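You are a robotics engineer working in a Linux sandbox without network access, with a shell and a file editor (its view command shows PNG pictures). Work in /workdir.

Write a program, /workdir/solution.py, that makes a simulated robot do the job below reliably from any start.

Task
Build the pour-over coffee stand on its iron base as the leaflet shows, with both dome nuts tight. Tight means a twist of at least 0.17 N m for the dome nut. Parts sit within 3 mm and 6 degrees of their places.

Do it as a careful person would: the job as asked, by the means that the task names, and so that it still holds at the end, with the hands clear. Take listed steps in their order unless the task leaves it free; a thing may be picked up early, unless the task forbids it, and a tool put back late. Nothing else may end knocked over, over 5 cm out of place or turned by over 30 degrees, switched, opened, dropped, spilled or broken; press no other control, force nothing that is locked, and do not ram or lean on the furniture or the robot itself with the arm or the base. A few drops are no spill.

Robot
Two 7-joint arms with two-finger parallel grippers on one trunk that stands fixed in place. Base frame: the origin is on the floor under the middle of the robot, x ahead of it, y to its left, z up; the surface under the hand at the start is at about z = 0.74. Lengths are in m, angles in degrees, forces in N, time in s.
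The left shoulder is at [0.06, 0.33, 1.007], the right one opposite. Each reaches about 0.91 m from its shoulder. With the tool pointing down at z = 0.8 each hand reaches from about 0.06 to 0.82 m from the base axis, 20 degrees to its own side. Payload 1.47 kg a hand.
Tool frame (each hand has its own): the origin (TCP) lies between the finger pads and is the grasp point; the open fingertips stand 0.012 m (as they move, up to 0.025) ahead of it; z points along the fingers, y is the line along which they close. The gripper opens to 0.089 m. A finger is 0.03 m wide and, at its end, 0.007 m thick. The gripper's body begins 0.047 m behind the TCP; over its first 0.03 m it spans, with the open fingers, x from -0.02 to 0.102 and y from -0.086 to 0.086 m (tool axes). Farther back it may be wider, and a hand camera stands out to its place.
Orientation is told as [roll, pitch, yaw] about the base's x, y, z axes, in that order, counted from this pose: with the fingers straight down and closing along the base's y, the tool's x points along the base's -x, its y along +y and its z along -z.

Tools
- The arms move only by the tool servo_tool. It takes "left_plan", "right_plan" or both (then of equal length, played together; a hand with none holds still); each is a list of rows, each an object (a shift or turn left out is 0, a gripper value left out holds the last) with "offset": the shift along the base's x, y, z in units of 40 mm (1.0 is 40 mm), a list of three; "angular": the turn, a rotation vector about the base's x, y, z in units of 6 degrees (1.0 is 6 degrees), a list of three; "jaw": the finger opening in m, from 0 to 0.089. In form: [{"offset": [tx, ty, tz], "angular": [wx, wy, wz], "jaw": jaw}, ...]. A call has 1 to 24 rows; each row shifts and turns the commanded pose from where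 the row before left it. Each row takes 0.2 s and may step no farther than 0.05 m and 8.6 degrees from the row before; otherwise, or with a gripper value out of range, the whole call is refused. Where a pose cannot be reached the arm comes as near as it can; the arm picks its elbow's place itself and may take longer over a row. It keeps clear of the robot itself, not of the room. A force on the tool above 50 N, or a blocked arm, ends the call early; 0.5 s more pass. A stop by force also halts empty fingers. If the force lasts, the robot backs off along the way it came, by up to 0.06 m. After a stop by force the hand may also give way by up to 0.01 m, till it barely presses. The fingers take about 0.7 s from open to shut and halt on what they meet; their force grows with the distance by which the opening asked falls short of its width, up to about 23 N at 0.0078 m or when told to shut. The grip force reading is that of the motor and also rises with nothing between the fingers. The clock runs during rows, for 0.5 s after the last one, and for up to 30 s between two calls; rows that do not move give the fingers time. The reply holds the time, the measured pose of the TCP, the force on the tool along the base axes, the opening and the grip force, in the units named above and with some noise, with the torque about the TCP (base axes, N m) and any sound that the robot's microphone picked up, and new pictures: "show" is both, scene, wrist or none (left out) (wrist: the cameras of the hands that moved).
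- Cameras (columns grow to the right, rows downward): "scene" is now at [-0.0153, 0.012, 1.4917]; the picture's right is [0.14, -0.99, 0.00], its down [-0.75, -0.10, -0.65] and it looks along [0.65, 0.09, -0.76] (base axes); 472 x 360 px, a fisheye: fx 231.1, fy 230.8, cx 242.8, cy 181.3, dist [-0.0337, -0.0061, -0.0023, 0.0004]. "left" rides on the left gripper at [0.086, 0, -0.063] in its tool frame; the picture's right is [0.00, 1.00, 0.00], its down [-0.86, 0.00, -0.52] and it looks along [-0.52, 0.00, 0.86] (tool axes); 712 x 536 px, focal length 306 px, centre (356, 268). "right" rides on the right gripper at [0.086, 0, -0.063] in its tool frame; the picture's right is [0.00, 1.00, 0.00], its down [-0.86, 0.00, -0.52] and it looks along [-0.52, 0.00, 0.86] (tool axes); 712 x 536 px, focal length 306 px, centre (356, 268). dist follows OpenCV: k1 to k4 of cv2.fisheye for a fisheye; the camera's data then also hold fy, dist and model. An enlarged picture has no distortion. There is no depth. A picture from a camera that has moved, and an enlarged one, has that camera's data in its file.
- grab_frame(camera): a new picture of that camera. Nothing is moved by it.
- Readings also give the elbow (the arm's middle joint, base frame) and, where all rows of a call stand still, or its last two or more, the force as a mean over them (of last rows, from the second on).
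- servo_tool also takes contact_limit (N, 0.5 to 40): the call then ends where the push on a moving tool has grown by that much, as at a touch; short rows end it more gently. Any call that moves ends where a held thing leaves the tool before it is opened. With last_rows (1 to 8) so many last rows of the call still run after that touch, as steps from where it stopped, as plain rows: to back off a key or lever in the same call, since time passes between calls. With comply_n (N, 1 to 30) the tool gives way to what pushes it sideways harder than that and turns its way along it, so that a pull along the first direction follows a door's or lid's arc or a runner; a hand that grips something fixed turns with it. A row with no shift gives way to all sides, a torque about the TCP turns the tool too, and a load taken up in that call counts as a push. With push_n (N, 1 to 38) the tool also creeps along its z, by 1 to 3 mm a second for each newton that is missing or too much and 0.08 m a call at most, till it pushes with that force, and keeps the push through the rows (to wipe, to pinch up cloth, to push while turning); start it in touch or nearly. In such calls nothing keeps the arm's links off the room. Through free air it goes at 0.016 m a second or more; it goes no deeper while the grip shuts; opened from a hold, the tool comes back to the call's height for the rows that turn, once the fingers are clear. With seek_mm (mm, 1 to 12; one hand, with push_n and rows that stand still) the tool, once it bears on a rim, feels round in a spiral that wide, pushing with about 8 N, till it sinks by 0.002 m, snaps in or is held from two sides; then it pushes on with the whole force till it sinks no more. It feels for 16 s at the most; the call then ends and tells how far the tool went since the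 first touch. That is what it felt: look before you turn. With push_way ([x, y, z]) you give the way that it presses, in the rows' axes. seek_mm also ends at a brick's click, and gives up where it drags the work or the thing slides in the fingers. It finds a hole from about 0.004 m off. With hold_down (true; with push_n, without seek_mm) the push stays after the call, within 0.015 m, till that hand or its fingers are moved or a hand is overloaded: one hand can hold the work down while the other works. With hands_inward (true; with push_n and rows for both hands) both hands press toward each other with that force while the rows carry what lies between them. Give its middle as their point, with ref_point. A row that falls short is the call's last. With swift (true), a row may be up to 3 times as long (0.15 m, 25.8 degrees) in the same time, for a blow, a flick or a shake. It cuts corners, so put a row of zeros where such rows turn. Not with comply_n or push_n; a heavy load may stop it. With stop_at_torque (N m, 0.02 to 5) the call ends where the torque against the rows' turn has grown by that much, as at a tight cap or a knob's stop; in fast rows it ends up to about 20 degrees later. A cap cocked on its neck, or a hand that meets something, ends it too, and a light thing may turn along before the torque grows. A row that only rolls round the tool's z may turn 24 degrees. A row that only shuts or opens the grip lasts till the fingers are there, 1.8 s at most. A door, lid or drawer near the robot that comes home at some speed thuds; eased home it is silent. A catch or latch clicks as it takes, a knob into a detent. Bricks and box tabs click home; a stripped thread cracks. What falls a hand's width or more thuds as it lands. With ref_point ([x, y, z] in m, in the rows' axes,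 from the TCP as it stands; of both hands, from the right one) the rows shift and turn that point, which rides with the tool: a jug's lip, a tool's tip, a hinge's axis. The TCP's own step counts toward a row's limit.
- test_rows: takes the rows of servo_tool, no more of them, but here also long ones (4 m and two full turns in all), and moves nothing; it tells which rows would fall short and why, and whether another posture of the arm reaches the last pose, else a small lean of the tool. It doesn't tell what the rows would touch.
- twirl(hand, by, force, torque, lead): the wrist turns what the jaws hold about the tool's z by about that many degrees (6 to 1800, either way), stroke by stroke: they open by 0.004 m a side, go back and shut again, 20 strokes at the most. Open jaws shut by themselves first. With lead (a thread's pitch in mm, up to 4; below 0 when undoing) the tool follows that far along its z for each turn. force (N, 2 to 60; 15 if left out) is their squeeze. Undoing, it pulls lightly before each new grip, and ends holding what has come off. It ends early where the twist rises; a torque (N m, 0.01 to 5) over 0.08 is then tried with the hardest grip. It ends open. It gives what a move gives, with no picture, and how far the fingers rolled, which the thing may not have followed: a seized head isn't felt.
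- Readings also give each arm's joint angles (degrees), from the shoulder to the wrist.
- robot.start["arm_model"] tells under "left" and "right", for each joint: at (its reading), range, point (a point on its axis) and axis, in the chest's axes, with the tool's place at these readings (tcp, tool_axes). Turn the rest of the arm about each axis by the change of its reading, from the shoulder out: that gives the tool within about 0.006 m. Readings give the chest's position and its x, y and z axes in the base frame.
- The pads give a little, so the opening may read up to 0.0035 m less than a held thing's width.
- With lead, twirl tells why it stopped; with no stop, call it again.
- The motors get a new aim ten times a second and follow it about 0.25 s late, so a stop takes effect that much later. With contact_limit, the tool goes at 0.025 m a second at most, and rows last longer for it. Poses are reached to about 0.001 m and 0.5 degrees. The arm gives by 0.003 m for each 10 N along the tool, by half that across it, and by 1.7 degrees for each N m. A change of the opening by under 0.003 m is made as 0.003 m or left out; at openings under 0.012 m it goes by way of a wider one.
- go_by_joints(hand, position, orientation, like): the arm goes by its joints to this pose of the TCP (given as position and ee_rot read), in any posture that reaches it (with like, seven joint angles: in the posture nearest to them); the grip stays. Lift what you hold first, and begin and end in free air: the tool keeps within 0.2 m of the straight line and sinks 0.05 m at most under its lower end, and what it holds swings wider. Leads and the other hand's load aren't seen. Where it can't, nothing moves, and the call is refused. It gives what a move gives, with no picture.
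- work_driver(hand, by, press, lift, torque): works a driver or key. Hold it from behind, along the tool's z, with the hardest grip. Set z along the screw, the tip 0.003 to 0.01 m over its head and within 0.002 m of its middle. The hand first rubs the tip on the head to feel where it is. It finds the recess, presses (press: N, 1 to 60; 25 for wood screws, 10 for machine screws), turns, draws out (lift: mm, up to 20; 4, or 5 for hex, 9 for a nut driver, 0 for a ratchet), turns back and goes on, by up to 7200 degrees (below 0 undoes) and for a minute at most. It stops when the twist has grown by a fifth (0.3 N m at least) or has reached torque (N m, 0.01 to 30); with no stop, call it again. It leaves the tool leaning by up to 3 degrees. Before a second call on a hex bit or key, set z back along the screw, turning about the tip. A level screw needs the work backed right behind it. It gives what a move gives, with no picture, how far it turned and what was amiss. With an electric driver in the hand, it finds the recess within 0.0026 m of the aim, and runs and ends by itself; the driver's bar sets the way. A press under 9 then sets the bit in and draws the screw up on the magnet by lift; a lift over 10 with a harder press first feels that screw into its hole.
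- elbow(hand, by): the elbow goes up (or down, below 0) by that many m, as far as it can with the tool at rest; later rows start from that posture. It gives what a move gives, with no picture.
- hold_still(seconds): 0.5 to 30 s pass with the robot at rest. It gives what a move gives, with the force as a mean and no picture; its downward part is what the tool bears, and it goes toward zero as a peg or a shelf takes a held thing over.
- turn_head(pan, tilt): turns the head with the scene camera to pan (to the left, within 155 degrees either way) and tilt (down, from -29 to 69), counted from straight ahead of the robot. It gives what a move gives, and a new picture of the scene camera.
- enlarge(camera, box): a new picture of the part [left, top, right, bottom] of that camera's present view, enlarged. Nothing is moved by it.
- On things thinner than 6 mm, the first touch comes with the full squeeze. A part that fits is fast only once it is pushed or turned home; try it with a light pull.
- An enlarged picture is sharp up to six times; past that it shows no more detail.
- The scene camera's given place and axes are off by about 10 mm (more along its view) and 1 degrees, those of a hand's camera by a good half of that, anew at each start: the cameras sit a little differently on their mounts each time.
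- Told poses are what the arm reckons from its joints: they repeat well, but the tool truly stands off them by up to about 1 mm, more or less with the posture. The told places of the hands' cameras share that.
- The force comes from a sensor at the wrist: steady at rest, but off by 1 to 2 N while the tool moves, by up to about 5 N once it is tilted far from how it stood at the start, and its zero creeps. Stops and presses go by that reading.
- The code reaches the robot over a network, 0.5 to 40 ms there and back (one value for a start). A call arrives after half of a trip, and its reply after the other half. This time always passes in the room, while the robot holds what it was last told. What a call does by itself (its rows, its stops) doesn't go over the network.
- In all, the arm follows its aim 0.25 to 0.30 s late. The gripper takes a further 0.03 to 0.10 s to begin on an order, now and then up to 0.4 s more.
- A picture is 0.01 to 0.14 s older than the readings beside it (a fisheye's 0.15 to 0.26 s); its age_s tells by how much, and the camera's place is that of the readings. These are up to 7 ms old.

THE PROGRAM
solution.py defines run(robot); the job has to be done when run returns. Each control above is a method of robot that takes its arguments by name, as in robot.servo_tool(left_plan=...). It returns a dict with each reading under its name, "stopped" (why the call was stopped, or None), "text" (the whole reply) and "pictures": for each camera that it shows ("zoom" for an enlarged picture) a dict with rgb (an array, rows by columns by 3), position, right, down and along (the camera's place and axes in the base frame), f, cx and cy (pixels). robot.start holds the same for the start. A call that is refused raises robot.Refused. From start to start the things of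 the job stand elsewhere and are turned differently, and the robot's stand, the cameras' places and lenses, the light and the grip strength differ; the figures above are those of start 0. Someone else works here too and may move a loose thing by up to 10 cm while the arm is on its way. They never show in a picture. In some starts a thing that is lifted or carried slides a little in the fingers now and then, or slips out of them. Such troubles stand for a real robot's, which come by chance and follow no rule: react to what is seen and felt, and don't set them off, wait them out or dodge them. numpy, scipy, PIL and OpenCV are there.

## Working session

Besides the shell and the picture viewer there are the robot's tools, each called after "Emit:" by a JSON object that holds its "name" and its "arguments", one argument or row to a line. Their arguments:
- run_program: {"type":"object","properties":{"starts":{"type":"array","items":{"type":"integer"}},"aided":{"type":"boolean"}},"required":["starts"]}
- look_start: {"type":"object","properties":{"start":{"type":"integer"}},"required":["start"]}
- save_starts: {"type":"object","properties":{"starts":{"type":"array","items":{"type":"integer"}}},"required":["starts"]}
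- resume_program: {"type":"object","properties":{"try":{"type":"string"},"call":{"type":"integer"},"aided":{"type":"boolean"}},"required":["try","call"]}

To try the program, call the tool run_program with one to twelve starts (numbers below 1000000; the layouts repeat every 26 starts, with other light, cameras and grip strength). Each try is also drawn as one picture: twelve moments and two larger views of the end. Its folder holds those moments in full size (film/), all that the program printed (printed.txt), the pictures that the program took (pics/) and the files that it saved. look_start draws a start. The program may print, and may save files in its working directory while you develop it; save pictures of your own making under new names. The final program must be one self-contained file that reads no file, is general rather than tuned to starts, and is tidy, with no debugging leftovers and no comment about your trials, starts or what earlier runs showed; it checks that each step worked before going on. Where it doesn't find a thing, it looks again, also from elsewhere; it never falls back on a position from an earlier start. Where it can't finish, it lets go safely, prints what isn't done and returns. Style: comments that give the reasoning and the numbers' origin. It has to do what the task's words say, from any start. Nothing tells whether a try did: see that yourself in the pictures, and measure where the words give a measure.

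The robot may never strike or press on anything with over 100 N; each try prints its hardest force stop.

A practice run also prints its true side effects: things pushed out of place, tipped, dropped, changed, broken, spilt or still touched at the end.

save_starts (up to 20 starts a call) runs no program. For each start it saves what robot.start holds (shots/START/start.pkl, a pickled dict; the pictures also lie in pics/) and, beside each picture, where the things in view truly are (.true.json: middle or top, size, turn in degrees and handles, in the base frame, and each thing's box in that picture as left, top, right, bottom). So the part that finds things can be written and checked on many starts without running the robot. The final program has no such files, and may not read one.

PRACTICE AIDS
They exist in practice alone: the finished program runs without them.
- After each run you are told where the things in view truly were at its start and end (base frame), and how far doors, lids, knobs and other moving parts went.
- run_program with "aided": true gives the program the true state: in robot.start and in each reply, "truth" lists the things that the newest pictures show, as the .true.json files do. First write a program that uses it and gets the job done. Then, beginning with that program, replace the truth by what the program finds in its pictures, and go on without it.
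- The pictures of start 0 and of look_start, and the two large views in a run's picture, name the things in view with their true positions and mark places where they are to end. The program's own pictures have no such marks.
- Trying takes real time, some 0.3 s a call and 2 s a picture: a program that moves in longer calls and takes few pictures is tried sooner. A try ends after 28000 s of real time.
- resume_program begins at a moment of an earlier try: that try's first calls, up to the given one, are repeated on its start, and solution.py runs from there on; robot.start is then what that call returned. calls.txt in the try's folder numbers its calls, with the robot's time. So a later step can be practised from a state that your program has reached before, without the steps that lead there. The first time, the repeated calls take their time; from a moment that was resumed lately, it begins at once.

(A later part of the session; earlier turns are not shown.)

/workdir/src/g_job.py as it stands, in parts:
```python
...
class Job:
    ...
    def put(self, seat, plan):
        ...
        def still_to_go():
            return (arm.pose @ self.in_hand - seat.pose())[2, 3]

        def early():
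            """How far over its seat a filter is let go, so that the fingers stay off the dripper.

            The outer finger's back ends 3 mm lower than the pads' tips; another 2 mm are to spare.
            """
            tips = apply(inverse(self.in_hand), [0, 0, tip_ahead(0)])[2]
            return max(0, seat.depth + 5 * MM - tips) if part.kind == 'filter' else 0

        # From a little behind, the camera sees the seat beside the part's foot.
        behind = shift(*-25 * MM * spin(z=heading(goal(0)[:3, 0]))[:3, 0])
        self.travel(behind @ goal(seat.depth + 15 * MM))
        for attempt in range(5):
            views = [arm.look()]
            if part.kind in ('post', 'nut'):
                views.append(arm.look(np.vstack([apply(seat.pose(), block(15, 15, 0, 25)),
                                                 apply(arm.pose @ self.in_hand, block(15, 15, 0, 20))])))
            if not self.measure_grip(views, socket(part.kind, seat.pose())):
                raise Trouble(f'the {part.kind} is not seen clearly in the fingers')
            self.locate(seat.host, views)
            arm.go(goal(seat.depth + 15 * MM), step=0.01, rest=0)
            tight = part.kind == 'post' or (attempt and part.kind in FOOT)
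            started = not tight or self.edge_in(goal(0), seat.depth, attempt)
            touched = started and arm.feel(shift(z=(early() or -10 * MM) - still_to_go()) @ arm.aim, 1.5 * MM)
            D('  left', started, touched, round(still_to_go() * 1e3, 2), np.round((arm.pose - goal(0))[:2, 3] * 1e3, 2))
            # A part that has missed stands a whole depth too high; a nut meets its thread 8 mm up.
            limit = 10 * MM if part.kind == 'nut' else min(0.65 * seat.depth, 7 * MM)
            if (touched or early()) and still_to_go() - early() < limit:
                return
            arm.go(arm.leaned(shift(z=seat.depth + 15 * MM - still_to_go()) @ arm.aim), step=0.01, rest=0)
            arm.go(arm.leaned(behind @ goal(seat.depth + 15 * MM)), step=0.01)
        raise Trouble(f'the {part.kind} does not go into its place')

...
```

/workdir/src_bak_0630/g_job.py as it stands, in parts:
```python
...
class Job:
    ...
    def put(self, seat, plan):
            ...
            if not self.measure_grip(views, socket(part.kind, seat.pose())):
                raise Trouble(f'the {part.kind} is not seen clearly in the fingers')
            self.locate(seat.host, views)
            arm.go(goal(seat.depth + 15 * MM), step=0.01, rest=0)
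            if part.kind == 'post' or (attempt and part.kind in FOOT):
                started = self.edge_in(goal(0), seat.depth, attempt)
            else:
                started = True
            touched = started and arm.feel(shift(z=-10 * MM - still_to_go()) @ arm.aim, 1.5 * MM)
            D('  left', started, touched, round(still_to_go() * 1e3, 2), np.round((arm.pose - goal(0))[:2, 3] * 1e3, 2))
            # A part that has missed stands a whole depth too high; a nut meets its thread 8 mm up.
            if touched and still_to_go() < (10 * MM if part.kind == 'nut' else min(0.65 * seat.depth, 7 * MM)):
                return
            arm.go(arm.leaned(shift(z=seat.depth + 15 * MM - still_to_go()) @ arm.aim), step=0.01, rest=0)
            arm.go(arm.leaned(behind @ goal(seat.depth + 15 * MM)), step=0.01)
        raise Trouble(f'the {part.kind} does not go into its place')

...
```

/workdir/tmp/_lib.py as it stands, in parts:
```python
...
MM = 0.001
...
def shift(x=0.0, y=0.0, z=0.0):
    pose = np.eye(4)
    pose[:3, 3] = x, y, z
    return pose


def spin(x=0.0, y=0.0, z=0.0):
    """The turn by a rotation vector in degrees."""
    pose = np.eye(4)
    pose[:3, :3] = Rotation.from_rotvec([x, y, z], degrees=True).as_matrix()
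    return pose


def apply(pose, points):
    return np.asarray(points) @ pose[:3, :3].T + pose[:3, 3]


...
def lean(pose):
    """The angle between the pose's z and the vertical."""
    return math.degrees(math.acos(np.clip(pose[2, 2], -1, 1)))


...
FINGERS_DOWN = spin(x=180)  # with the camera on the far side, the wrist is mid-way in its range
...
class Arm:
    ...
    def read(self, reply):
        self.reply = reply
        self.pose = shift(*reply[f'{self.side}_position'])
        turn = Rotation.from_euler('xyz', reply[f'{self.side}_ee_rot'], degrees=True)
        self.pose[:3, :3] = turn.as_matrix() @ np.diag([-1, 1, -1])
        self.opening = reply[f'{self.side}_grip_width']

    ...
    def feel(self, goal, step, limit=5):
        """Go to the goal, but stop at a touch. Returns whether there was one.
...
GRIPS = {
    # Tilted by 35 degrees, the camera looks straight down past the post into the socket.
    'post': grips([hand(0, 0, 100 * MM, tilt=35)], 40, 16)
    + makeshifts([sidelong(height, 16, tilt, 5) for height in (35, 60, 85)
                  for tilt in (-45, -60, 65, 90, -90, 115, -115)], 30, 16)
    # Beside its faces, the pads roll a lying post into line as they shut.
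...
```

```bash
cd /workdir && cat src/z_dev.py dbg.py lg.sh ov.sh resume.sh; echo ----; cat tmp/drop.py; echo ----; cat tmp/exp13.py; echo ---; cat tmp/t17.py; ls runs | tail -30
```

```text
# ================= DEV TAIL (not part of the program) =================
import sys,pickle,traceback,time as _time
_log=None; _n=[0]; _shots=[]; _truth={}
def D(*a): print(*a,file=_log); _log.flush()
def _fmt(T): return '(%.1f %.1f %.1f) yaw %.1f lean %.1f'%(*(T[:3,3]*1e3),heading(T[:3,0]),lean(T))
_fit=fit
def fit(shape,guess,views,*a,**k):
    r=_fit(shape,guess,views,*a,**k)
    who=sys._getframe(1).f_code.co_name
    if who not in('sightings','refine_mount','<listcomp>') and _log:
        name=next((n for n,s in SHAPES.items() if s is shape),'?'); _n[0]+=1
        D('  fit#%d %s/%s %s v%s sup %.2f n %d moved %s'%(_n[0],sys._getframe(2).f_code.co_name,who,name,[getattr(v,'id',-1) for v in views],r.support,r.count,np.round((r.pose-guess)[:3,3]*1e3,1)),_fmt(r.pose))
        _fits.append((_n[0],name,shape if name=='?' else None,guess,[getattr(v,'id',-1) for v in views],a,dict(k,free=[np.packbits(v.free) for v in views] if len(views)<4 else None),r.pose))
    return r
_fits=[]
_look=Arm.look
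def _lk(self,*a,**k):
    v=_look(self,*a,**k); v.id=len(_shots); _shots.append(dict(side=self.side,png=cv2.imencode('.jpg',v.rgb[...,::-1],[cv2.IMWRITE_JPEG_QUALITY,97,cv2.IMWRITE_JPEG_SAMPLING_FACTOR,cv2.IMWRITE_JPEG_SAMPLING_FACTOR_444])[1],pose=v.pose,f=v.f,centre=v.centre,tool=v.tool,opening=v.opening)); return v
_mount=View.mount
def _mt(self,eye):
    _mount(self,eye)
    if hasattr(self,'id'): _shots[self.id]['pose']=self.pose
View.mount=_mt
Arm.look=_lk
class _Spy:
    def __init__(s,r): s.r=r; s.start=r.start; s.Refused=r.Refused; s.n=0
    def __getattr__(s,name):
        def f(**k):
            r=getattr(s.r,name)(**k); s.n+=1
            s.truth=r.get('truth') or []
            if name in('grab_frame','enlarge'): return r
            side='left' if 'left_plan' in k or k.get('hand')=='left' else 'right'
            opt={a:b for a,b in k.items() if not a.endswith('_plan') and a not in('position','orientation','like','hand')}
            if side+'_position' in r:
                known=('time:','left_','right_','chest','head pan','left joints allow','right joints allow')
                extra=[l for l in r['text'].split('\n') if not l.startswith(known)]
                fr=sys._getframe(1); names=[]
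                while fr and len(names)<3:
                    if fr.f_code.co_name not in('servo','follow','go'): names.append(fr.f_code.co_name)
                    fr=fr.f_back
                D('%d t%.0f %s %s %s'%(s.n,r['time'],side[0].upper(),'<'.join(names[:2]),opt or ''),np.round(np.array(r[side+'_position'])*1e3,1).tolist(),'F',r[side+'_ft_force'],'T',r[side+'_ft_torque'],'jaw %.1f/%.0f'%(r[side+'_grip_width']*1e3,r[side+'_grip_force']),'q',[int(q) for q in r[side+'_joint angles']],'STOP '+str(r['stopped']).replace('the force on the tool changed by as much as was asked; the commanded pose now lies on the row\'s line, as far along as the tool got','TOUCH') if r['stopped'] else '',[e for e in extra if e!=r['stopped']] or '')
            else: D(s.n,name,r['text'])
            return r
        return f
def _save():
    out=_shots
    pickle.dump(dict(states=_states,views=out,fits=[(n,name,None if sh is None else [tuple(p) for p in sh],g,ids,a,k,T) for n,name,sh,g,ids,a,k,T in _fits]),open('data.pkl','wb'))
_states=[]; _spy=[None]; _fp=Job.fit_part
def _dump(job):
    th=job.parts+job.fixtures
    return dict(call=_spy[0].n,things=[(t.kind,t.pose.tolist()) for t in th],np=len(job.parts),stand=[th.index(t) for t in job.stand],area=[float(a) for a in job.area],arm=job.arms.index(job.arm),
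      arms=[dict(told_eye=a.told_eye.tolist(),table=float(a.table),eye=a.eye.tolist(),aim=a.aim.tolist()) for a in job.arms])
def _fit_part(self,seat):
    if _skip: return _skip.pop(0)
    _states.append(_dump(self)); D('STEP',len(self.stand),seat.kind,'call',_spy[0].n,'real %.0f'%(_time.time()-_t0)); return _fp(self,seat)
Job.fit_part=_fit_part; _skip=[]; _t0=_time.time()
def _restore(robot,st):
    P=robot.start.setdefault('pictures',{})
    for s_ in('left','right'): P.setdefault(s_,dict(position=[0,0,0],right=[1,0,0],down=[0,1,0],along=[0,0,1]))
    job=Job(robot); th=[Thing(k,np.array(p)) for k,p in st['things']]
    job.parts,job.fixtures=th[:st['np']],th[st['np']:]; job.stand=[th[i] for i in st['stand']]; job.area=tuple(st['area']); job.arm=job.arms[st['arm']]
    for a,d in zip(job.arms,st['arms']): a.told_eye,a.table,a.eye,a.aim=np.array(d['told_eye']),d['table'],np.array(d['eye']),np.array(d['aim'])
    _skip[:]=job.stand[1:]; _spy[0].n=st['call']; ff=job.far_first
    def far_first(seats):
        done=[t for t in job.stand if t.kind==seats[0].kind]
        return sorted(seats,key=lambda s:apart(s.pose(),done[0].pose)) if done else ff(seats)
    job.far_first=far_first
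    return job
_run=globals().get('run')
def run(robot):
    global _log
    _log=open('log.txt','w'); t=_time.time()
    _spy[0]=_Spy(robot)
    try: (globals().get('dev') or _run)(_spy[0])
    except Exception: D(traceback.format_exc()); print('CRASH',traceback.format_exc()[-200:])
    import resource; D('real',round(_time.time()-t),'cpu',round(_time.process_time()),'MB',resource.getrusage(0).ru_maxrss//1024); _save()
import numpy as np,cv2,pickle,json,glob,sys
from PIL import Image
def lib(*parts):
    import types
    m=types.ModuleType('lib'); src=''.join(open(f).read() for f in sorted(glob.glob('/workdir/src/[a-y]_*.py')))
    sys.modules['lib']=m; open('/workdir/tmp/_lib.py','w').write(src); exec(compile(src,'/workdir/tmp/_lib.py','exec'),m.__dict__); return m
L=lib()
def overlay(view,items,cover=(),mask=True):
    im=view.rgb.copy()
    if mask:
        m=view.hiding(cover).free; e=cv2.morphologyEx(m,cv2.MORPH_GRADIENT,np.ones((2,2),np.uint8))>0; im[e]=(0,120,255)
    for shape,T in items:
        shape=L.SHAPES[shape] if isinstance(shape,str) else shape
        ln=L.outline(shape,T,view,view.hiding(cover).free,5)
        if not len(ln.points): continue
        sc=view.scale(ln.points); off,seen=L.nearest_edges(view,ln,np.maximum(0.0005*sc,2.))
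        ok=seen&(abs(off)<1.5*np.hypot(0.7,0.0002*sc))
        for u,o in zip(view.project(ln.points),ok): cv2.circle(im,tuple(((u-0.5)*8).astype(int)),7,(0,255,0) if o else (255,0,255),-1,cv2.LINE_AA,3)
    return im
def sheet(ims,out,cols=2,scale=1):
    ims=list(ims)
    while len(ims)%cols: ims.append(ims[0]*0)
    a=np.vstack([np.hstack(ims[i:i+cols]) for i in range(0,len(ims),cols)])
    if scale!=1: a=cv2.resize(a,None,fx=scale,fy=scale,interpolation=cv2.INTER_AREA)
    Image.fromarray(a).save(out)
def oldviews(run,start,hand):
    out=[]
    for p in pickle.load(open(f'runs/{run}_start{start}/shots.pkl','rb')):
        if p['hand']==hand:
            T=np.eye(4);T[:3,3],T[:3,:3]=p['pose']; out.append(L.View(p,None,T,p['jaw']))
    return out
NAMES={'iron stand base':'base','walnut post':'post','glass beaker':'beaker','brass bridge':'bridge','teal dripper':'dripper','mesh filter':'filter','dome nut':'nut'}
def truth(s):
    d={}
    for c in ('scene','left','right'):
        for t in json.load(open(f'/workdir/shots/{s%26}/pics/000_{c}.true.json'))['things']:
            if t['name'] in NAMES: d[(t['name'],tuple(t['centre']))]=(NAMES[t['name']],L.shift(*t['centre'][:2],t['foot_top_z'][0])@L.spin(z=t['yaw']))
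    return list(d.values())
def fmt(T): return '(%.1f %.1f %.1f) yaw %.1f lean %.1f'%(*(T[:3,3]*1e3),L.heading(T[:3,0]),L.lean(T))
def load(run):
    d=pickle.load(open(glob.glob(f'/workdir/runs/{run}/data.pkl')[0],'rb')); V=[]
    for i,s in enumerate(d['views']):
        T=s['tool']; pic=dict(f=s['f'],cx=s['centre'][0],cy=s['centre'][1],rgb=cv2.imdecode(s['png'],1)[...,::-1].copy())
        V.append(Lazy(pic,np.linalg.inv(T)@s['pose'],s,i))
    return Views(V),{f[0]:f for f in d['fits']}
class Lazy:
    def __init__(s,pic,M,d,i): s.a=(pic,M,d,i); s.v=None
    def get(s):
        if s.v is None:
            pic,M,d,i=s.a; s.v=L.View(pic,d['tool'],M,d['opening']); s.v.side=d['side']; s.v.id=i
        return s.v
class Views:
    def __init__(s,V): s.V=V
    def __len__(s): return len(s.V)
    def __getitem__(s,i): return [v.get() for v in s.V[i]] if isinstance(i,slice) else s.V[i].get()
def fitview(V,f,j):
    import copy
    v=copy.copy(V[f[4][j]]); fr=f[6].get('free')
    if fr is not None: v.free=np.unpackbits(fr[j])[:v.free.size].reshape(v.free.shape)
    return v
if __name__=='__main__':
    # dbg.py RUN scale cols items...   item: fN (fit N, all its views), fN:k (its k-th view) or vN (view)
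    V,F=load(sys.argv[1]); ims=[]
    for it in sys.argv[4:]:
        if it[0]=='v': ims.append(V[int(it[1:])].rgb.copy()); cv2.putText(ims[-1],it,(5,20),0,0.7,(255,255,255),2)
        else:
            n,name,sh,g,ids,a,k,T=F[int(it[1:].split(':')[0])]
            ks=[int(it.split(':')[1])] if ':' in it else range(min(3,len(ids)))
            for j in ks:
                v=fitview(V,F[n],j)
                ims.append(overlay(v,[(name if sh is None else [L.Piece(*p) for p in sh],T)])); cv2.putText(ims[-1],it+' v%d'%ids[j],(5,20),0,0.7,(255,255,255),2)
    sheet(ims,'/workdir/tmp/a.png',int(sys.argv[3]),float(sys.argv[2]))
#!/bin/bash
# lg.sh RUN [from-pattern] : condensed log
f=$(ls -d /workdir/runs/$1 | tail -1)/log.txt
sed -n "/${2:-PLAN}/,\$p" $f | grep -v -E '^[0-9]+ t[0-9]+ . (travel|fly|take|swing|put|release|settle)<[a-z_<>]* +\[.*q \[[-0-9, ]*\] *$' | sed -E 's/ T \[[^]]*\]//; s/ +/ /g; s/(locate|measure_grip|fit_part)\/see //; s/\{.contact_limit.: [0-9.]*\}//; s/stopped in row ([0-9]+) \([a-z]+ hand\): TOUCH/touch\1/' | cut -c1-${W:-330}
#!/bin/bash
# ov.sh RUN : short overview of the eventful lines
for d in /workdir/runs/$1; do echo "== $(basename $d)"; grep -h "^PLAN\|TROUBLE\|^FOUND\|^TRUE\|^DROP\|^real\|Traceback\|Error" $d/log.txt | sed -E 's/\.[0-9]+( |\))/\1/g; s/ yaw / y/g; s/ lean / l/g' | uniq | cut -c1-${W:-150}; done
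#!/bin/bash
# resume.sh RUN STEP [extra]: builds solution.py that goes on from the saved state before that step (= number of parts in the stand)
cd /workdir
python3 - "$1" "$2" <<'PY'
import pickle,sys
st=[s for s in pickle.load(open(f'runs/{sys.argv[1]}/data.pkl','rb'))['states'] if len(s['stand'])==int(sys.argv[2])][0]
open('tmp/_res.py','w').write(f'_ST={st!r}\ndef dev(robot):\n    _restore(robot,_ST).build()\n'); print('resume at call',st['call'])
PY
[ -n "$3" ] && cat "$3" >> tmp/_res.py
./build.sh dev tmp/_res.py
----

# ---- drop harness
Job.screw = lambda self: self.arm.twirl(by=150, lead=1.0, torque=0.25)
_ins=Job.inspect
def _in2(self,part,seat):
    try: _ins(self,part,seat)
    except Trouble:
        if part.kind!='nut': raise
Job.inspect=_in2
_cnt=[None]; _servo=Arm.servo; _todo=[]; _rng=[None]
def _sv(self,rows,**o):
    if _cnt[0] is not None:
        if _cnt[0]<len(rows):
            k=min(_cnt[0],19); _cnt[0]=None; rows=[dict(r) for r in rows[:k+3]]; rows[min(k,len(rows)-1)]['jaw']=min(0.089,self.opening+0.008)
            _servo(self,rows+[{'offset':[0,0,0]}]*2); self.aim=self.pose; D('DROP at',_fmt(self.pose)); raise Trouble('dropped on purpose')
        _cnt[0]-=len(rows)
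    return _servo(self,rows,**o)
Arm.servo=_sv
_travel=Job.travel
def _tv(self,goal):
    if _rng[0] is None:
        _rng[0]=np.random.default_rng(int(abs(self.stand[0].pose[1,3])*1e7)); _todo[:]=[k for k in DROPS if _rng[0].random()<DROP_P]; D('TODO',_todo)
    if self.held.kind in _todo and self.held not in _dropped:
        _todo.remove(self.held.kind); _dropped.append(self.held); _cnt[0]=int(_rng[0].integers(4,20))
    try: _travel(self,goal)
    finally:
        if _cnt[0] is not None: _todo.append(self.held.kind); _dropped.remove(self.held)
        _cnt[0]=None
_dropped=[]; Job.travel=_tv
_la=Job.look_again
def _look_again(self,seat):
    _tr.clear()
    try: _la(self,seat)
    finally: D('TRUE',[(t['centre'],t['foot_top_z']) for t in _tr.values() if t['name'].endswith(seat.kind) and 'crank' not in t['name']])
Job.look_again=_look_again; _tr={}
_lk2=Arm.look
def _lk3(self,*a,**k):
    v=_lk2(self,*a,**k)
    for t in _spy[0].truth: _tr[t['name'],tuple(t['centre'])]=t
    return v
Arm.look=_lk3
_fp2=Job.fit_part
def _fp3(self,seat):
    try: return _fp2(self,seat)
    except Trouble as t:
        if seat.kind not in('post','beaker','dripper'): raise
        D('GAVE UP',t); print('GAVE UP',t)
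        if seat.kind=='dripper': raise
        self.free_hand(); p=[p for p in self.loose() if p.kind==seat.kind]; p=next((q for q in p if q in _dropped),p[0]); self.parts.remove(p)
        if seat.kind=='post': _broken.append(1)
    finally:
        if seat.kind=='beaker' and _broken: raise Trouble('no posts')
Job.fit_part=_fp3; _broken=[]
----

DROPS=[]; DROP_P=1
def dev(robot):
    job=Job(robot); job.look_round(); f=job.of_kind('filter')[0]; home=f.pose.copy(); seats=[]
    fp=Job.fit_part
    def fit_part(self,seat):
        seats.append(seat); part=fp(self,seat)
        if seat.kind=='filter':
            self.arm.look(); print([(t['name'][-6:],t['centre']) for t in _spy[0].truth if t['name'].endswith(('filter','dripper','stand base'))])
        return part
    Job.fit_part=fit_part
    job.build(); seat=seats[-1]
    for k in range(4):
        job.stand.remove(f); spot=shift(*home[:2,3],job.arm.table)
        try:
            plan=best_plan(holds(job.arms,'filter',f.pose,job.obstacles(f)),holds(job.arms,'filter',spot,job.others(f),seat=True),Counter())
            D('LAY filter',plan.arm.side,round(plan.merit*1e3,1),[g is plan.grip for g in GRIPS['filter']].index(True)); table=job.arm.table
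            job.take(f,plan,False); job.set_aside(shift(z=job.arm.table-table)@spot,plan)
        except Trouble as t: print('lay',t); job.free_hand(); job.look_again(seat)
        job.failed.clear(); job.fit_part(seat)
---
import sys; sys.path.insert(0,'/workdir')
from dbg import *
import time,itertools
from lib import *
def rest(lean_,yaw):
    pose=spin(y=lean_)@inverse(middle('nut'))
    return shift(z=-Thing('nut',pose).corners()[:,2].min())@spin(z=yaw)@pose
def test(views,xy,table):
    near=watching(views,filled([block(12,12,0,20)])+[*xy,table]); out=[]
    for ln in(0,90,130):
        gs=[shift(*xy,table)@rest(ln,y) for y in range(0,360 if ln else 1,20)]
        res=[]
        for sc,g in scan(SHAPES['nut'],gs,near,8*MM,MM)[:3]:
            f=fit(SHAPES['nut'],g,near,(20,20,2,.01,.01,10),frame=shift(*(g@middle('nut'))[:3,3])); res.append((round(f.support,2),round(sc,2),f.count,fmt(f.pose),round(heading(f.pose[:3,2]))))
        print('  ',ln,max(res))
if __name__=='__main__':
    V,F=load('033_start10')
    for a in (75,89,103):
        print('lying',a); test([V[i] for i in range(a,a+12)],(0.739,0.216),0.7395)
    print('upright')
    test([V[i] for i in range(0,14)],(0.6895,0.167),0.7395); test([V[i] for i in range(0,14)],(0.5827,0.1767),0.7395)
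025_start13
025_start14
025_start15
025_start16
025_start17
025_start18
026_start1
026_start5
027_start1
027_start10
027_start2
027_start6
028_start6
029_start1
029_start10
029_start2
029_start5
030_start1
030_start10
030_start2
031_start1
031_start10
031_start2
032_start10
032_start2
032_start6
033_start10
033_start2
033_start5
033_start6
```

```bash
cd /workdir && cp -r src src_bak_0830 && python3 - <<'EOF'
import re
p='src/g_job.py'; s=open(p).read()
a=s.index('        def early():'); b=s.index('        # From a little behind')
s=s[:a]+s[b:]
s=s.replace("arm.feel(shift(z=(early() or -10 * MM) - still_to_go()) @ arm.aim, 1.5 * MM)","arm.feel(shift(z=-10 * MM - still_to_go()) @ arm.aim, 1.5 * MM)")
s=s.replace("if (touched or early()) and still_to_go() - early() < limit:","if touched and still_to_go() < limit:")
open(p,'w').write(s)
EOF
diff <(sed -n '/def put/,/def set_aside/p' src/g_job.py) <(sed -n '/def put/,/def set_aside/p' src_bak_0630/g_job.py); grep -n "filter'" -A3 src_bak_0630/f_plan.py; ./ov.sh '033_start*' | cut -c1-140 | head -120
```

```text
23,24c23,26
<             tight = part.kind == 'post' or (attempt and part.kind in FOOT)
<             started = not tight or self.edge_in(goal(0), seat.depth, attempt)
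---
>             if part.kind == 'post' or (attempt and part.kind in FOOT):
>                 started = self.edge_in(goal(0), seat.depth, attempt)
>             else:
>                 started = True
28,29c30
<             limit = 10 * MM if part.kind == 'nut' else min(0.65 * seat.depth, 7 * MM)
<             if touched and still_to_go() < limit:
---
>             if touched and still_to_go() < (10 * MM if part.kind == 'nut' else min(0.65 * seat.depth, 7 * MM)):
73:    'filter': grips(pinch(44.5 * MM, 64.8 * MM, 21, 9 * MM), 24, 4) + ACROSS_CONE,
74-}
75-AMPLE = 10 * MM  # more room or reach than this makes a grip no better
76-BACK = shift(z=-25 * MM)  # the fingers come and go along their own line for this far
== 033_start10
PLAN post left 11 grip 0 270 270 (757 127 747) y0 l0 
PLAN post left 12 grip 0 0 270 (755 67 747) y0 l0 
PLAN beaker left 12 grip 0 0 210 (726 247 739) y-1 l0 
PLAN bridge left 11 grip 0 180 180 (519 34 753) y96 l0 
PLAN nut left 13 grip 0 345 315 (582 176 740) y0 l0 relay (410 12 738) y0 l0.0
PLAN nut right 9 grip 0 45 105 (409 11 738) y0 l0 
TROUBLE the nut is not where it was
FOUND nut (457 97 739) y44 l0 0 was (409 11 738) y45 l0.0
TRUE [([0.458, 0.097, 0.75], [0.74, 0.761]), ([0.69, 0.167, 0.75], [0.74, 0.761])]
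PLAN nut right 9 grip 0 315 105 (457 97 739) y44 l0 
PLAN nut left 9 grip 0 285 75 (689 167 740) y-0 l0 
TROUBLE a part slipped out of the left hand
FOUND nut (739 217 746) y-77 l0 0 was (689 166 740) y-76 l0.0
TRUE [([0.66, -0.061, 0.884], [0.874, 0.895]), ([0.738, 0.215, 0.752], [0.736, 0.767])]
PLAN nut left 9 grip 0 45 75 (739 217 746) y-77 l0 
TROUBLE the nut is not where it was
TRUE [([0.66, -0.061, 0.884], [0.874, 0.895]), ([0.738, 0.215, 0.752], [0.736, 0.767])]
PLAN nut left 9 grip 0 0 75 (739 217 746) y-32 l0 
TROUBLE the nut is not where it was
TRUE [([0.66, -0.061, 0.884], [0.874, 0.895]), ([0.738, 0.215, 0.752], [0.736, 0.767])]
PLAN nut left 9 grip 0 0 75 (739 217 746) y-32 l0 
TROUBLE the nut is not where it was
TRUE [([0.66, -0.061, 0.884], [0.874, 0.895]), ([0.738, 0.215, 0.752], [0.736, 0.767])]
PLAN nut left 9 grip 0 0 75 (739 217 746) y-32 l0 
TROUBLE the nut is not where it was
TRUE [([0.66, -0.061, 0.884], [0.874, 0.895]), ([0.738, 0.215, 0.752], [0.736, 0.767])]
PLAN nut left 9 grip 0 0 75 (739 217 746) y-32 l0 
TROUBLE the nut is not where it was
TRUE [([0.66, -0.061, 0.884], [0.874, 0.895]), ([0.738, 0.215, 0.752], [0.736, 0.767])]
PLAN nut left 9 grip 0 0 75 (739 217 746) y-32 l0 
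TROUBLE the nut is not where it was
TRUE [([0.66, -0.061, 0.884], [0.874, 0.895]), ([0.738, 0.215, 0.752], [0.736, 0.767])]
PLAN nut left 9 grip 0 0 75 (739 217 746) y-32 l0 
TROUBLE the nut is not where it was
Traceback (most recent call last):
real 1078 cpu 57 MB 334
== 033_start2
PLAN post right 5 grip 0 90 270 (768 -37 747) y-5 l0 
PLAN post left 12 grip 0 0 270 (773 20 747) y-4 l0 
PLAN beaker left 12 grip 0 330 210 (401 164 739) y0 l0 
PLAN bridge left 11 grip 0 180 180 (505 39 753) y87 l0 
PLAN nut left 13 grip 0 345 330 (565 224 740) y-0 l0 relay (410 112 739) y0 l0.0
PLAN nut right 9 grip 0 45 120 (410 111 739) y0 l0 
PLAN nut left 10 grip 0 60 75 (675 201 740) y0 l0 
PLAN dripper left 12 grip 0 345 105 (507 -164 739) y-0 l0 
PLAN filter right 12 grip 0 90 75 (692 -145 739) y0 l0 
TROUBLE the filter does not sit in its place
TRUE [([0.667, 0.043, 0.91], [0.878, 0.942])]
PLAN filter left -9 grip 2 345 345 (667 44 877) y89 l0 
PLAN filter right 12 grip 0 90 75 (693 -144 739) y0 l0 
TROUBLE the filter does not sit in its place
TRUE [([0.667, 0.043, 0.91], [0.878, 0.942])]
PLAN filter left -9 grip 2 345 0 (668 44 877) y91 l0 
PLAN filter right 12 grip 0 90 75 (692 -144 739) y0 l0 
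TRUE [([0.668, 0.043, 0.91], [0.878, 0.942])]
PLAN filter left 2 grip 6 30 150 (669 44 877) y91 l0 relay (430 -168 739) y0 l0.0
TROUBLE the left arm ended 198 mm from its aim
TROUBLE the left arm ended 16 mm from its aim
TROUBLE the left arm ended 259 mm from its aim
TROUBLE the left arm ended 236 mm from its aim
TROUBLE the left arm ended 235 mm from its aim
TROUBLE the left arm ended 236 mm from its aim
TROUBLE the left arm ended 234 mm from its aim
TROUBLE the left arm ended 233 mm from its aim
Traceback (most recent call last):
real 1415 cpu 101 MB 329
== 033_start5
PLAN post left 5 grip 0 0 270 (766 80 748) y-1 l0 
PLAN post left 12 grip 0 0 270 (763 20 748) y-1 l0 
PLAN beaker right 12 grip 0 15 330 (597 92 740) y0 l0 
PLAN bridge left 10 grip 3 180 180 (546 -56 754) y95 l0 
PLAN nut right 10 grip 0 45 105 (411 19 740) y-0 l0 
TROUBLE the nut does not come tight
FOUND nut (668 -141 874) y-86 l0 0 was (643 -149 899) y18 l2.4
TRUE [([0.668, -0.141, 0.884], [0.874, 0.895]), ([0.503, 0.128, 0.75], [0.74, 0.761])]
PLAN nut left 9 grip 0 330 60 (503 127 741) y-0 l0 
PLAN dripper right 12 grip 0 15 150 (452 -230 739) y-0 l0 
PLAN filter right 12 grip 0 60 0 (618 -272 739) y2 l0 
TROUBLE the filter does not sit in its place
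TRUE [([0.662, -0.063, 0.91], [0.878, 0.942])]
PLAN filter right 2 grip 4 300 0 (662 -63 877) y61 l0 relay (430 -67 740) y0 l0.0
PLAN filter left 12 grip 0 315 330 (430 -66 740) y0 l0 
TROUBLE the filter does not sit in its place
TRUE [([0.664, -0.062, 0.91], [0.878, 0.942])]
PLAN filter right 2 grip 4 315 0 (664 -62 877) y32 l0 relay (430 -67 740) y0 l0.0
PLAN filter right 12 grip 1 210 105 (430 -66 740) y0 l0 
FOUND filter (589 -256 739) y67 l0 0 was (664 -66 878) y64 l0.0
TRUE [([0.589, -0.256, 0.772], [0.74, 0.804])]
PLAN filter right 12 grip 0 345 0 (589 -256 739) y67 l0 
TROUBLE the filter does not sit in its place
TRUE [([0.662, -0.064, 0.91], [0.878, 0.942])]
PLAN filter right -10 grip 2 0 0 (662 -64 878) y61 l0 
PLAN filter right 12 grip 0 60 0 (618 -271 740) y0 l0 
FOUND filter (585 -255 739) y63 l0 0 was (662 -63 878) y63 l0.0
TRUE [([0.586, -0.255, 0.772], [0.74, 0.804])]
PLAN filter right 12 grip 0 345 0 (585 -255 739) y63 l0 
TROUBLE the filter does not sit in its place
TRUE [([0.662, -0.063, 0.91], [0.878, 0.942])]
PLAN filter right 2 grip 4 285 0 (662 -63 878) y64 l0 relay (430 -67 740) y0 l0.0
PLAN filter left 12 grip 0 315 330 (429 -66 740) y0 l0 
TROUBLE the filter does not sit in its place
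TRUE [([0.663, -0.063, 0.91], [0.878, 0.942])]
PLAN filter right 2 grip 4 315 0 (663 -63 877) y34 l0 relay (430 -67 740) y0 l0.0
PLAN filter right 12 grip 1 210 105 (430 -65 740) y0 l0 
TRUE [([0.664, -0.066, 0.91], [0.878, 0.942])]
PLAN filter right 2 grip 6 165 240 (664 -66 877) y64 l0 relay (430 -67 740) y0 l0.0
PLAN filter right 12 grip 0 45 0 (430 -67 740) y0 l0 
TROUBLE the filter does not sit in its place
TRUE [([0.663, -0.063, 0.91], [0.878, 0.942])]
PLAN filter right 2 grip 4 315 0 (663 -63 878) y61 l0 relay (430 -67 740) y0 l0.0
PLAN filter left 12 grip 0 315 330 (429 -65 740) y0 l0 
real 2263 cpu 257 MB 363
== 033_start6
PLAN post left 11 grip 0 270 270 (772 48 747) y10 l0 
PLAN post right 12 grip 0 0 270 (780 -9 747) y6 l0 
PLAN beaker left 12 grip 0 315 210 (350 42 739) y-1 l0 
PLAN bridge left 11 grip 1 180 180 (520 -12 753) y87 l0 
PLAN nut right 10 grip 0 45 105 (548 163 740) y-0 l0 
PLAN nut left 9 grip 0 345 60 (713 142 739) y0 l0 
```

```bash
cd /workdir && W=260 ./lg.sh 033_start2 'PLAN filter left 2.* grip 6' | head -50; grep -n 'travel' runs/033_start2/log.txt | tail -32 | head -14 | cut -c1-400
```

```text
PLAN filter left 2.4 grip 6 30 150 (669.0 44.0 877.0) yaw 91.6 lean 0.0 relay (430.0 -168.0 739.1) yaw 0.0 lean 0.0
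581 t1147 L _sv<settle [609.3, 38.7, 1020.0] F [-0.4, -0.1, -0.3] jaw 88.8/0 q [-40, 26, 59, 125, -51, -19, -9] 
 fit#134 expect/see filter v[155] sup 0.91 n 370 moved [-0.6 -0.5 0.9] (668.4 43.4 877.8) yaw 121.8 lean 0.0
583 t1148 L _sv<take [609.0, 38.3, 986.5] F [-0.3, -0.1, -0.3] jaw 19.5/0 q [-31, 27, 50, 127, -45, -25, -15] 
 fit#135 filter v[156, 157] sup 0.90 n 554 moved [-0.8 0.5 0.9] (668.2 43.4 877.9) yaw 122.1 lean 0.0
586 t1149 L _sv<take [608.8, 37.1, 987.9] F [-0.2, 0.0, -0.5] jaw 19.5/0 q [-30, 26, 49, 128, -43, -25, -15] 
587 t1151 L _sv<feel  [608.2, 37.1, 967.0] F [-0.3, -0.1, -0.3] jaw 19.5/0 q [-26, 27, 45, 129, -40, -28, -20] 
588 t1153 L _sv<feel  [623.8, 20.4, 956.7] F [-0.4, 0.0, -0.3] jaw 19.5/0 q [-20, 31, 41, 125, -36, -27, -23] 
 fit#136 take/see filter v[158] sup 0.94 n 197 moved [ 0.1 -0.2 -0.1] (668.3 43.3 877.8) yaw 122.2 lean 0.0
590 t1154 L _sv<set_jaw [623.8, 20.7, 956.9] F [-0.3, 0.8, 0.2] jaw 1.7/24 q [-20, 31, 41, 125, -36, -28, -23] 
591 t1156 L _sv<travel [623.8, 20.9, 989.0] F [-0.2, -0.2, -0.8] jaw 1.7/24 q [-26, 28, 47, 124, -40, -23, -18] 
592 t1157 L _sv<travel [624.7, 21.2, 1048.4] F [-0.3, 0.4, -1.0] jaw 1.7/24 q [-41, 28, 65, 120, -49, -12, -10] 
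593 t1161 L _sv<travel [403.1, -208.1, 1047.9] F [0.0, 0.0, -0.7] jaw 1.7/24 q [61, 34, 25, 85, 91, -62, -96] 
594 t1162 L _sv<travel [402.4, -206.9, 1040.8] F [0.2, 0.3, -1.0] jaw 1.7/24 q [61, 34, 24, 87, 91, -61, -94] ['left hand out of reach, approached as far as the arm can: row 1 (row 1: the arm would meet the other arm; short by 0.022 m and 0.0 degrees)']
595 t1163 L _sv<travel [402.5, -206.9, 1041.0] F [0.1, 0.1, -0.9] jaw 1.7/24 q [61, 34, 24, 87, 91, -61, -94] ['left hand out of reach, approached as far as the arm can: row 1 (row 1: the arm would meet the other arm; short by 0.028 m and 0.0 degrees)']
TROUBLE the left arm ended 198 mm from its aim
596 t1165 L _sv<travel [402.8, -207.0, 1072.9] F [0.1, 0.0, -1.0] jaw 1.7/24 q [61, 33, 26, 82, 94, -62, -101] 
597 t1166 L _sv<travel [402.8, -207.0, 1072.8] F [0.1, 0.1, -0.9] jaw 1.7/24 q [61, 33, 26, 82, 94, -62, -101] ['left hand out of reach, approached as far as the arm can: row 1 (row 1: the arm would meet the other arm; short by 0.005 m and 5.0 degrees)']
598 t1167 L _sv<travel [402.8, -207.0, 1072.8] F [0.0, 0.2, -1.0] jaw 1.7/24 q [61, 33, 26, 82, 94, -62, -101] ['left hand out of reach, approached as far as the arm can: row 1 (row 1: the arm would meet the other arm; short by 0.008 m and 8.0 degrees)']
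TROUBLE the left arm ended 16 mm from its aim
599 t1169 L _sv<travel [403.1, -207.4, 1104.8] F [-0.1, 0.2, -0.9] jaw 1.7/24 q [60, 32, 27, 76, 97, -64, -107] 
600 t1171 L _sv<travel [412.6, -195.6, 1105.5] F [0.3, -0.2, -0.8] jaw 1.7/24 q [85, 49, -20, 44, 133, -68, -122] 
601 t1172 L _sv<travel [413.4, -195.4, 1102.4] F [0.4, 0.0, -1.0] jaw 1.7/23 q [85, 49, -21, 45, 132, -67, -121] ['left hand out of reach, approached as far as the arm can: row 1 (row 1: the arm would meet the other arm; short by 0.027 m and 0.0 degrees)']
602 t1173 L _sv<travel [413.4, -195.3, 1102.5] F [0.5, 0.0, -1.1] jaw 1.7/24 q [85, 49, -21, 45, 132, -67, -121] ['left hand out of reach, approached as far as the arm can: row 1 (row 1: the arm would meet the other arm; short by 0.029 m and 0.0 degrees)']
TROUBLE the left arm ended 259 mm from its aim
603 t1175 L _sv<travel [411.6, -195.3, 1134.3] F [0.5, 0.1, -1.0] jaw 1.7/24 q [77, 53, 0, 30, 118, -77, -127] 
604 t1176 L _sv<travel [412.6, -195.2, 1134.1] F [0.4, 0.0, -1.1] jaw 1.7/24 q [77, 54, 0, 28, 118, -78, -128] 
605 t1178 L _sv<travel [412.8, -195.3, 1079.1] F [0.3, 0.1, -0.8] jaw 1.7/24 q [77, 75, 7, -3, 112, -83, -138] ['left hand out of reach, approached as far as the arm can: row 3 (row 3: the arm would meet the other arm; short by 0.029 m and 0.0 degrees)']
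606 t1178 L _sv<travel [412.8, -195.4, 1079.3] F [0.5, 0.1, -0.9] jaw 1.7/23 q [77, 75, 7, -3, 112, -83, -138] ['left hand out of reach, approached as far as the arm can: row 1 (row 1: the arm would meet the other arm; short by 0.03 m and 0.0 degrees)']
TROUBLE the left arm ended 236 mm from its aim
607 t1181 L _sv<travel [413.1, -195.4, 1110.8] F [0.4, 0.0, -1.0] jaw 1.7/23 q [76, 66, 7, 6, 112, -82, -136] 
608 t1182 L _sv<travel [413.1, -195.3, 1111.2] F [0.4, 0.0, -0.8] jaw 1.7/24 q [76, 66, 8, 8, 112, -82, -135] 
609 t1183 L _sv<travel [413.5, -195.5, 1078.2] F [0.6, -0.1, -1.0] jaw 1.7/24 q [76, 74, 8, -3, 112, -83, -138] ['left hand out of reach, approached as far as the arm can: row 2 (row 2: the arm would meet the other arm; short by 0.026 m and 0.0 degrees)']
610 t1184 L _sv<travel [413.5, -195.5, 1078.3] F [0.6, 0.0, -1.0] jaw 1.7/24 q [76, 74, 8, -3, 112, -83, -138] ['left hand out of reach, approached as far as the arm can: row 1 (row 1: the arm would meet the other arm; short by 0.029 m and 0.0 degrees)']
TROUBLE the left arm ended 235 mm from its aim
611 t1186 L _sv<travel [413.1, -195.1, 1109.9] F [0.2, 0.2, -0.9] jaw 1.7/23 q [76, 66, 9, 7, 111, -82, -135] 
612 t1187 L _sv<travel [412.4, -195.1, 1110.2] F [0.3, 0.1, -1.1] jaw 1.7/23 q [76, 67, 8, 5, 111, -83, -136] 
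613 t1188 L _sv<travel [412.5, -195.6, 1079.3] F [0.5, 0.0, -0.9] jaw 1.7/24 q [77, 74, 9, -3, 110, -83, -138] ['left hand out of reach, approached as far as the arm can: row 2 (row 2: the arm would meet the other arm; short by 0.029 m and 0.0 degrees)']
614 t1188 L _sv<travel [412.5, -195.6, 1079.4] F [0.4, 0.1, -1.0] jaw 1.7/24 q [77, 74, 9, -3, 110, -83, -138] ['left hand out of reach, approached as far as the arm can: row 1 (row 1: the arm would meet the other arm; short by 0.03 m and 0.0 degrees)']
TROUBLE the left arm ended 236 mm from its aim
615 t1191 L _sv<travel [412.7, -195.8, 1111.4] F [0.5, 0.2, -1.1] jaw 1.7/24 q [76, 66, 9, 7, 110, -82, -135] 
616 t1192 L _sv<travel [413.4, -194.5, 1111.1] F [0.4, 0.1, -1.0] jaw 1.7/23 q [76, 67, 9, 6, 110, -82, -136] 
617 t1193 L _sv<travel [413.0, -195.6, 1077.3] F [0.3, 0.2, -0.8] jaw 1.7/24 q [77, 75, 10, -4, 109, -83, -138] ['left hand out of reach, approached as far as the arm can: row 2 (row 2: the arm would meet the other arm; short by 0.026 m and 0.0 degrees)']
618 t1194 L _sv<travel [413.1, -195.6, 1077.4] F [0.4, 0.0, -1.0] jaw 1.7/24 q [77, 75, 10, -4, 109, -83, -138] ['left hand out of reach, approached as far as the arm can: row 1 (row 1: the arm would meet the other arm; short by 0.029 m and 0.0 degrees)']
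TROUBLE the left arm ended 234 mm from its aim
619 t1196 L _sv<travel [413.0, -195.1, 1109.7] F [0.5, 0.2, -1.1] jaw 1.7/24 q [76, 67, 10, 5, 109, -83, -136] 
620 t1197 L _sv<travel [413.1, -195.1, 1109.7] F [0.4, 0.3, -1.0] jaw 1.7/24 q [76, 66, 10, 7, 109, -83, -135] 
621 t1198 L _sv<travel [413.3, -195.8, 1076.2] F [0.5, 0.1, -1.4] jaw 1.7/24 q [76, 74, 8, -3, 112, -83, -138] ['left hand out of reach, approached as far as the arm can: row 2 (row 2: the arm would meet the other arm; short by 0.026 m and 0.0 degrees)']
622 t1198 L _sv<travel [413.2, -195.9, 1076.5] F [0.4, 0.2, -1.2] jaw 1.7/24 q [76, 74, 8, -3, 112, -83, -138] ['left hand out of reach, approached as far as the arm can: row 1 (row 1: the arm would meet the other arm; short by 0.029 m and 0.0 degrees)']
TROUBLE the left arm ended 233 mm from its aim
643:591 t1156 L _sv<travel  [623.8, 20.9, 989.0] F [-0.2, -0.2, -0.8] T [-0.01, -0.05, 0.05] jaw 1.7/24 q [-26, 28, 47, 124, -40, -23, -18]  
644:592 t1157 L _sv<travel  [624.7, 21.2, 1048.4] F [-0.3, 0.4, -1.0] T [-0.05, -0.08, 0.02] jaw 1.7/24 q [-41, 28, 65, 120, -49, -12, -10]  
645:593 t1161 L _sv<travel  [403.1, -208.1, 1047.9] F [0.0, 0.0, -0.7] T [0.0, -0.05, 0.02] jaw 1.7/24 q [61, 34, 25, 85, 91, -62, -96]  
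646:594 t1162 L _sv<travel  [402.4, -206.9, 1040.8] F [0.2, 0.3, -1.0] T [-0.04, -0.09, -0.02] jaw 1.7/24 q [61, 34, 24, 87, 91, -61, -94]  ['left hand out of reach, approached as far as the arm can: row 1 (row 1: the arm would meet the other arm; short by 0.022 m and 0.0 degrees)']
647:595 t1163 L _sv<travel  [402.5, -206.9, 1041.0] F [0.1, 0.1, -0.9] T [-0.03, -0.07, 0.0] jaw 1.7/24 q [61, 34, 24, 87, 91, -61, -94]  ['left hand out of reach, approached as far as the arm can: row 1 (row 1: the arm would meet the other arm; short by 0.028 m and 0.0 degrees)']
649:596 t1165 L _sv<travel  [402.8, -207.0, 1072.9] F [0.1, 0.0, -1.0] T [-0.02, -0.09, 0.01] jaw 1.7/24 q [61, 33, 26, 82, 94, -62, -101]  
650:597 t1166 L _sv<travel  [402.8, -207.0, 1072.8] F [0.1, 0.1, -0.9] T [-0.03, -0.08, -0.01] jaw 1.7/24 q [61, 33, 26, 82, 94, -62, -101]  ['left hand out of reach, approached as far as the arm can: row 1 (row 1: the arm would meet the other arm; short by 0.005 m and 5.0 degrees)']
651:598 t1167 L _sv<travel  [402.8, -207.0, 1072.8] F [0.0, 0.2, -1.0] T [-0.03, -0.09, -0.01] jaw 1.7/24 q [61, 33, 26, 82, 94, -62, -101]  ['left hand out of reach, approached as far as the arm can: row 1 (row 1: the arm would meet the other arm; short by 0.008 m and 8.0 degrees)']
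653:599 t1169 L _sv<travel  [403.1, -207.4, 1104.8] F [-0.1, 0.2, -0.9] T [-0.04, -0.08, 0.01] jaw 1.7/24 q [60, 32, 27, 76, 97, -64, -107]  
654:600 t1171 L _sv<travel  [412.6, -195.6, 1105.5] F [0.3, -0.2, -0.8] T [0.0, -0.07, 0.04] jaw 1.7/24 q [85, 49, -20, 44, 133, -68, -122]  
655:601 t1172 L _sv<travel  [413.4, -195.4, 1102.4] F [0.4, 0.0, -1.0] T [-0.01, -0.08, 0.02] jaw 1.7/23 q [85, 49, -21, 45, 132, -67, -121]  ['left hand out of reach, approached as far as the arm can: row 1 (row 1: the arm would meet the other arm; short by 0.027 m and 0.0 degrees)']
656:602 t1173 L _sv<travel  [413.4, -195.3, 1102.5] F [0.5, 0.0, -1.1] T [-0.01, -0.08, 0.02] jaw 1.7/24 q [85, 49, -21, 45, 132, -67, -121]  ['left hand out of reach, approached as far as the arm can: row 1 (row 1: the arm would meet the other arm; short by 0.029 m and 0.0 degrees)']
658:603 t1175 L _sv<travel  [411.6, -195.3, 1134.3] F [0.5, 0.1, -1.0] T [-0.02, -0.08, 0.0] jaw 1.7/24 q [77, 53, 0, 30, 118, -77, -127]  
659:604 t1176 L _sv<travel  [412.6, -195.2, 1134.1] F [0.4, 0.0, -1.1] T [-0.01, -0.09, 0.01] jaw 1.7/24 q [77, 54, 0, 28, 118, -78, -128]  
```

```bash
cd /workdir && cat > tmp/t18.py <<'EOF'
import sys; sys.path.insert(0,'/workdir')
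from dbg import *
from lib import *
g=GRIPS['filter'][6]
T=shift(.43,-.168,.739)@spin(z=150)@g.tool
T[2,3]=1.041
print(T.round(3)); print('wrist',apply(T,[0,0,-.247]), lean(T@FINGERS_DOWN))
EOF
python3 tmp/t18.py; grep -h "other arm" runs/*/log.txt | wc -l; grep -l "other arm" runs/*/log.txt; grep -h -o "out of reach, approached as far as the arm can: row [0-9]* (row [0-9]*: [a-z ']*" runs/0[12][0-9]*/log.txt runs/03*/log.txt | sed 's/.*: //' | sort | uniq -c; grep -h ' R swing<\(look_round\|survey\|fly\)' runs/033_start2/log.txt | head -2 | cut -c1-250; grep -n "right_elbow" runs/033_start2/calls.txt | head -3
```

```text
[[ 0.248 -0.467  0.849  0.401]
 [-0.509 -0.809 -0.296 -0.209]
 [ 0.824 -0.358 -0.438  1.041]
 [ 0.     0.     0.     1.   ]]
wrist [ 0.19167405 -0.13577833  1.1492575 ] 64.00520708901617
16
runs/033_start2/log.txt
     20 the arm is stretched
     16 the arm would meet the other arm
1 t4 R swing<look_round  [319.6, -620.3, 1049.7] F [0.2, -0.1, -0.1] T [0.03, 0.04, 0.0] jaw 88.8/0 q [-46, -17, -1, 121, 0, 76, -3]  
24 t28 R swing<survey  [520.1, -79.9, 1000.2] F [0.1, -0.2, 0.3] T [0.03, 0.02, -0.01] jaw 88.8/0 q [19, 9, 9, 100, -1, 70, -150]  
```

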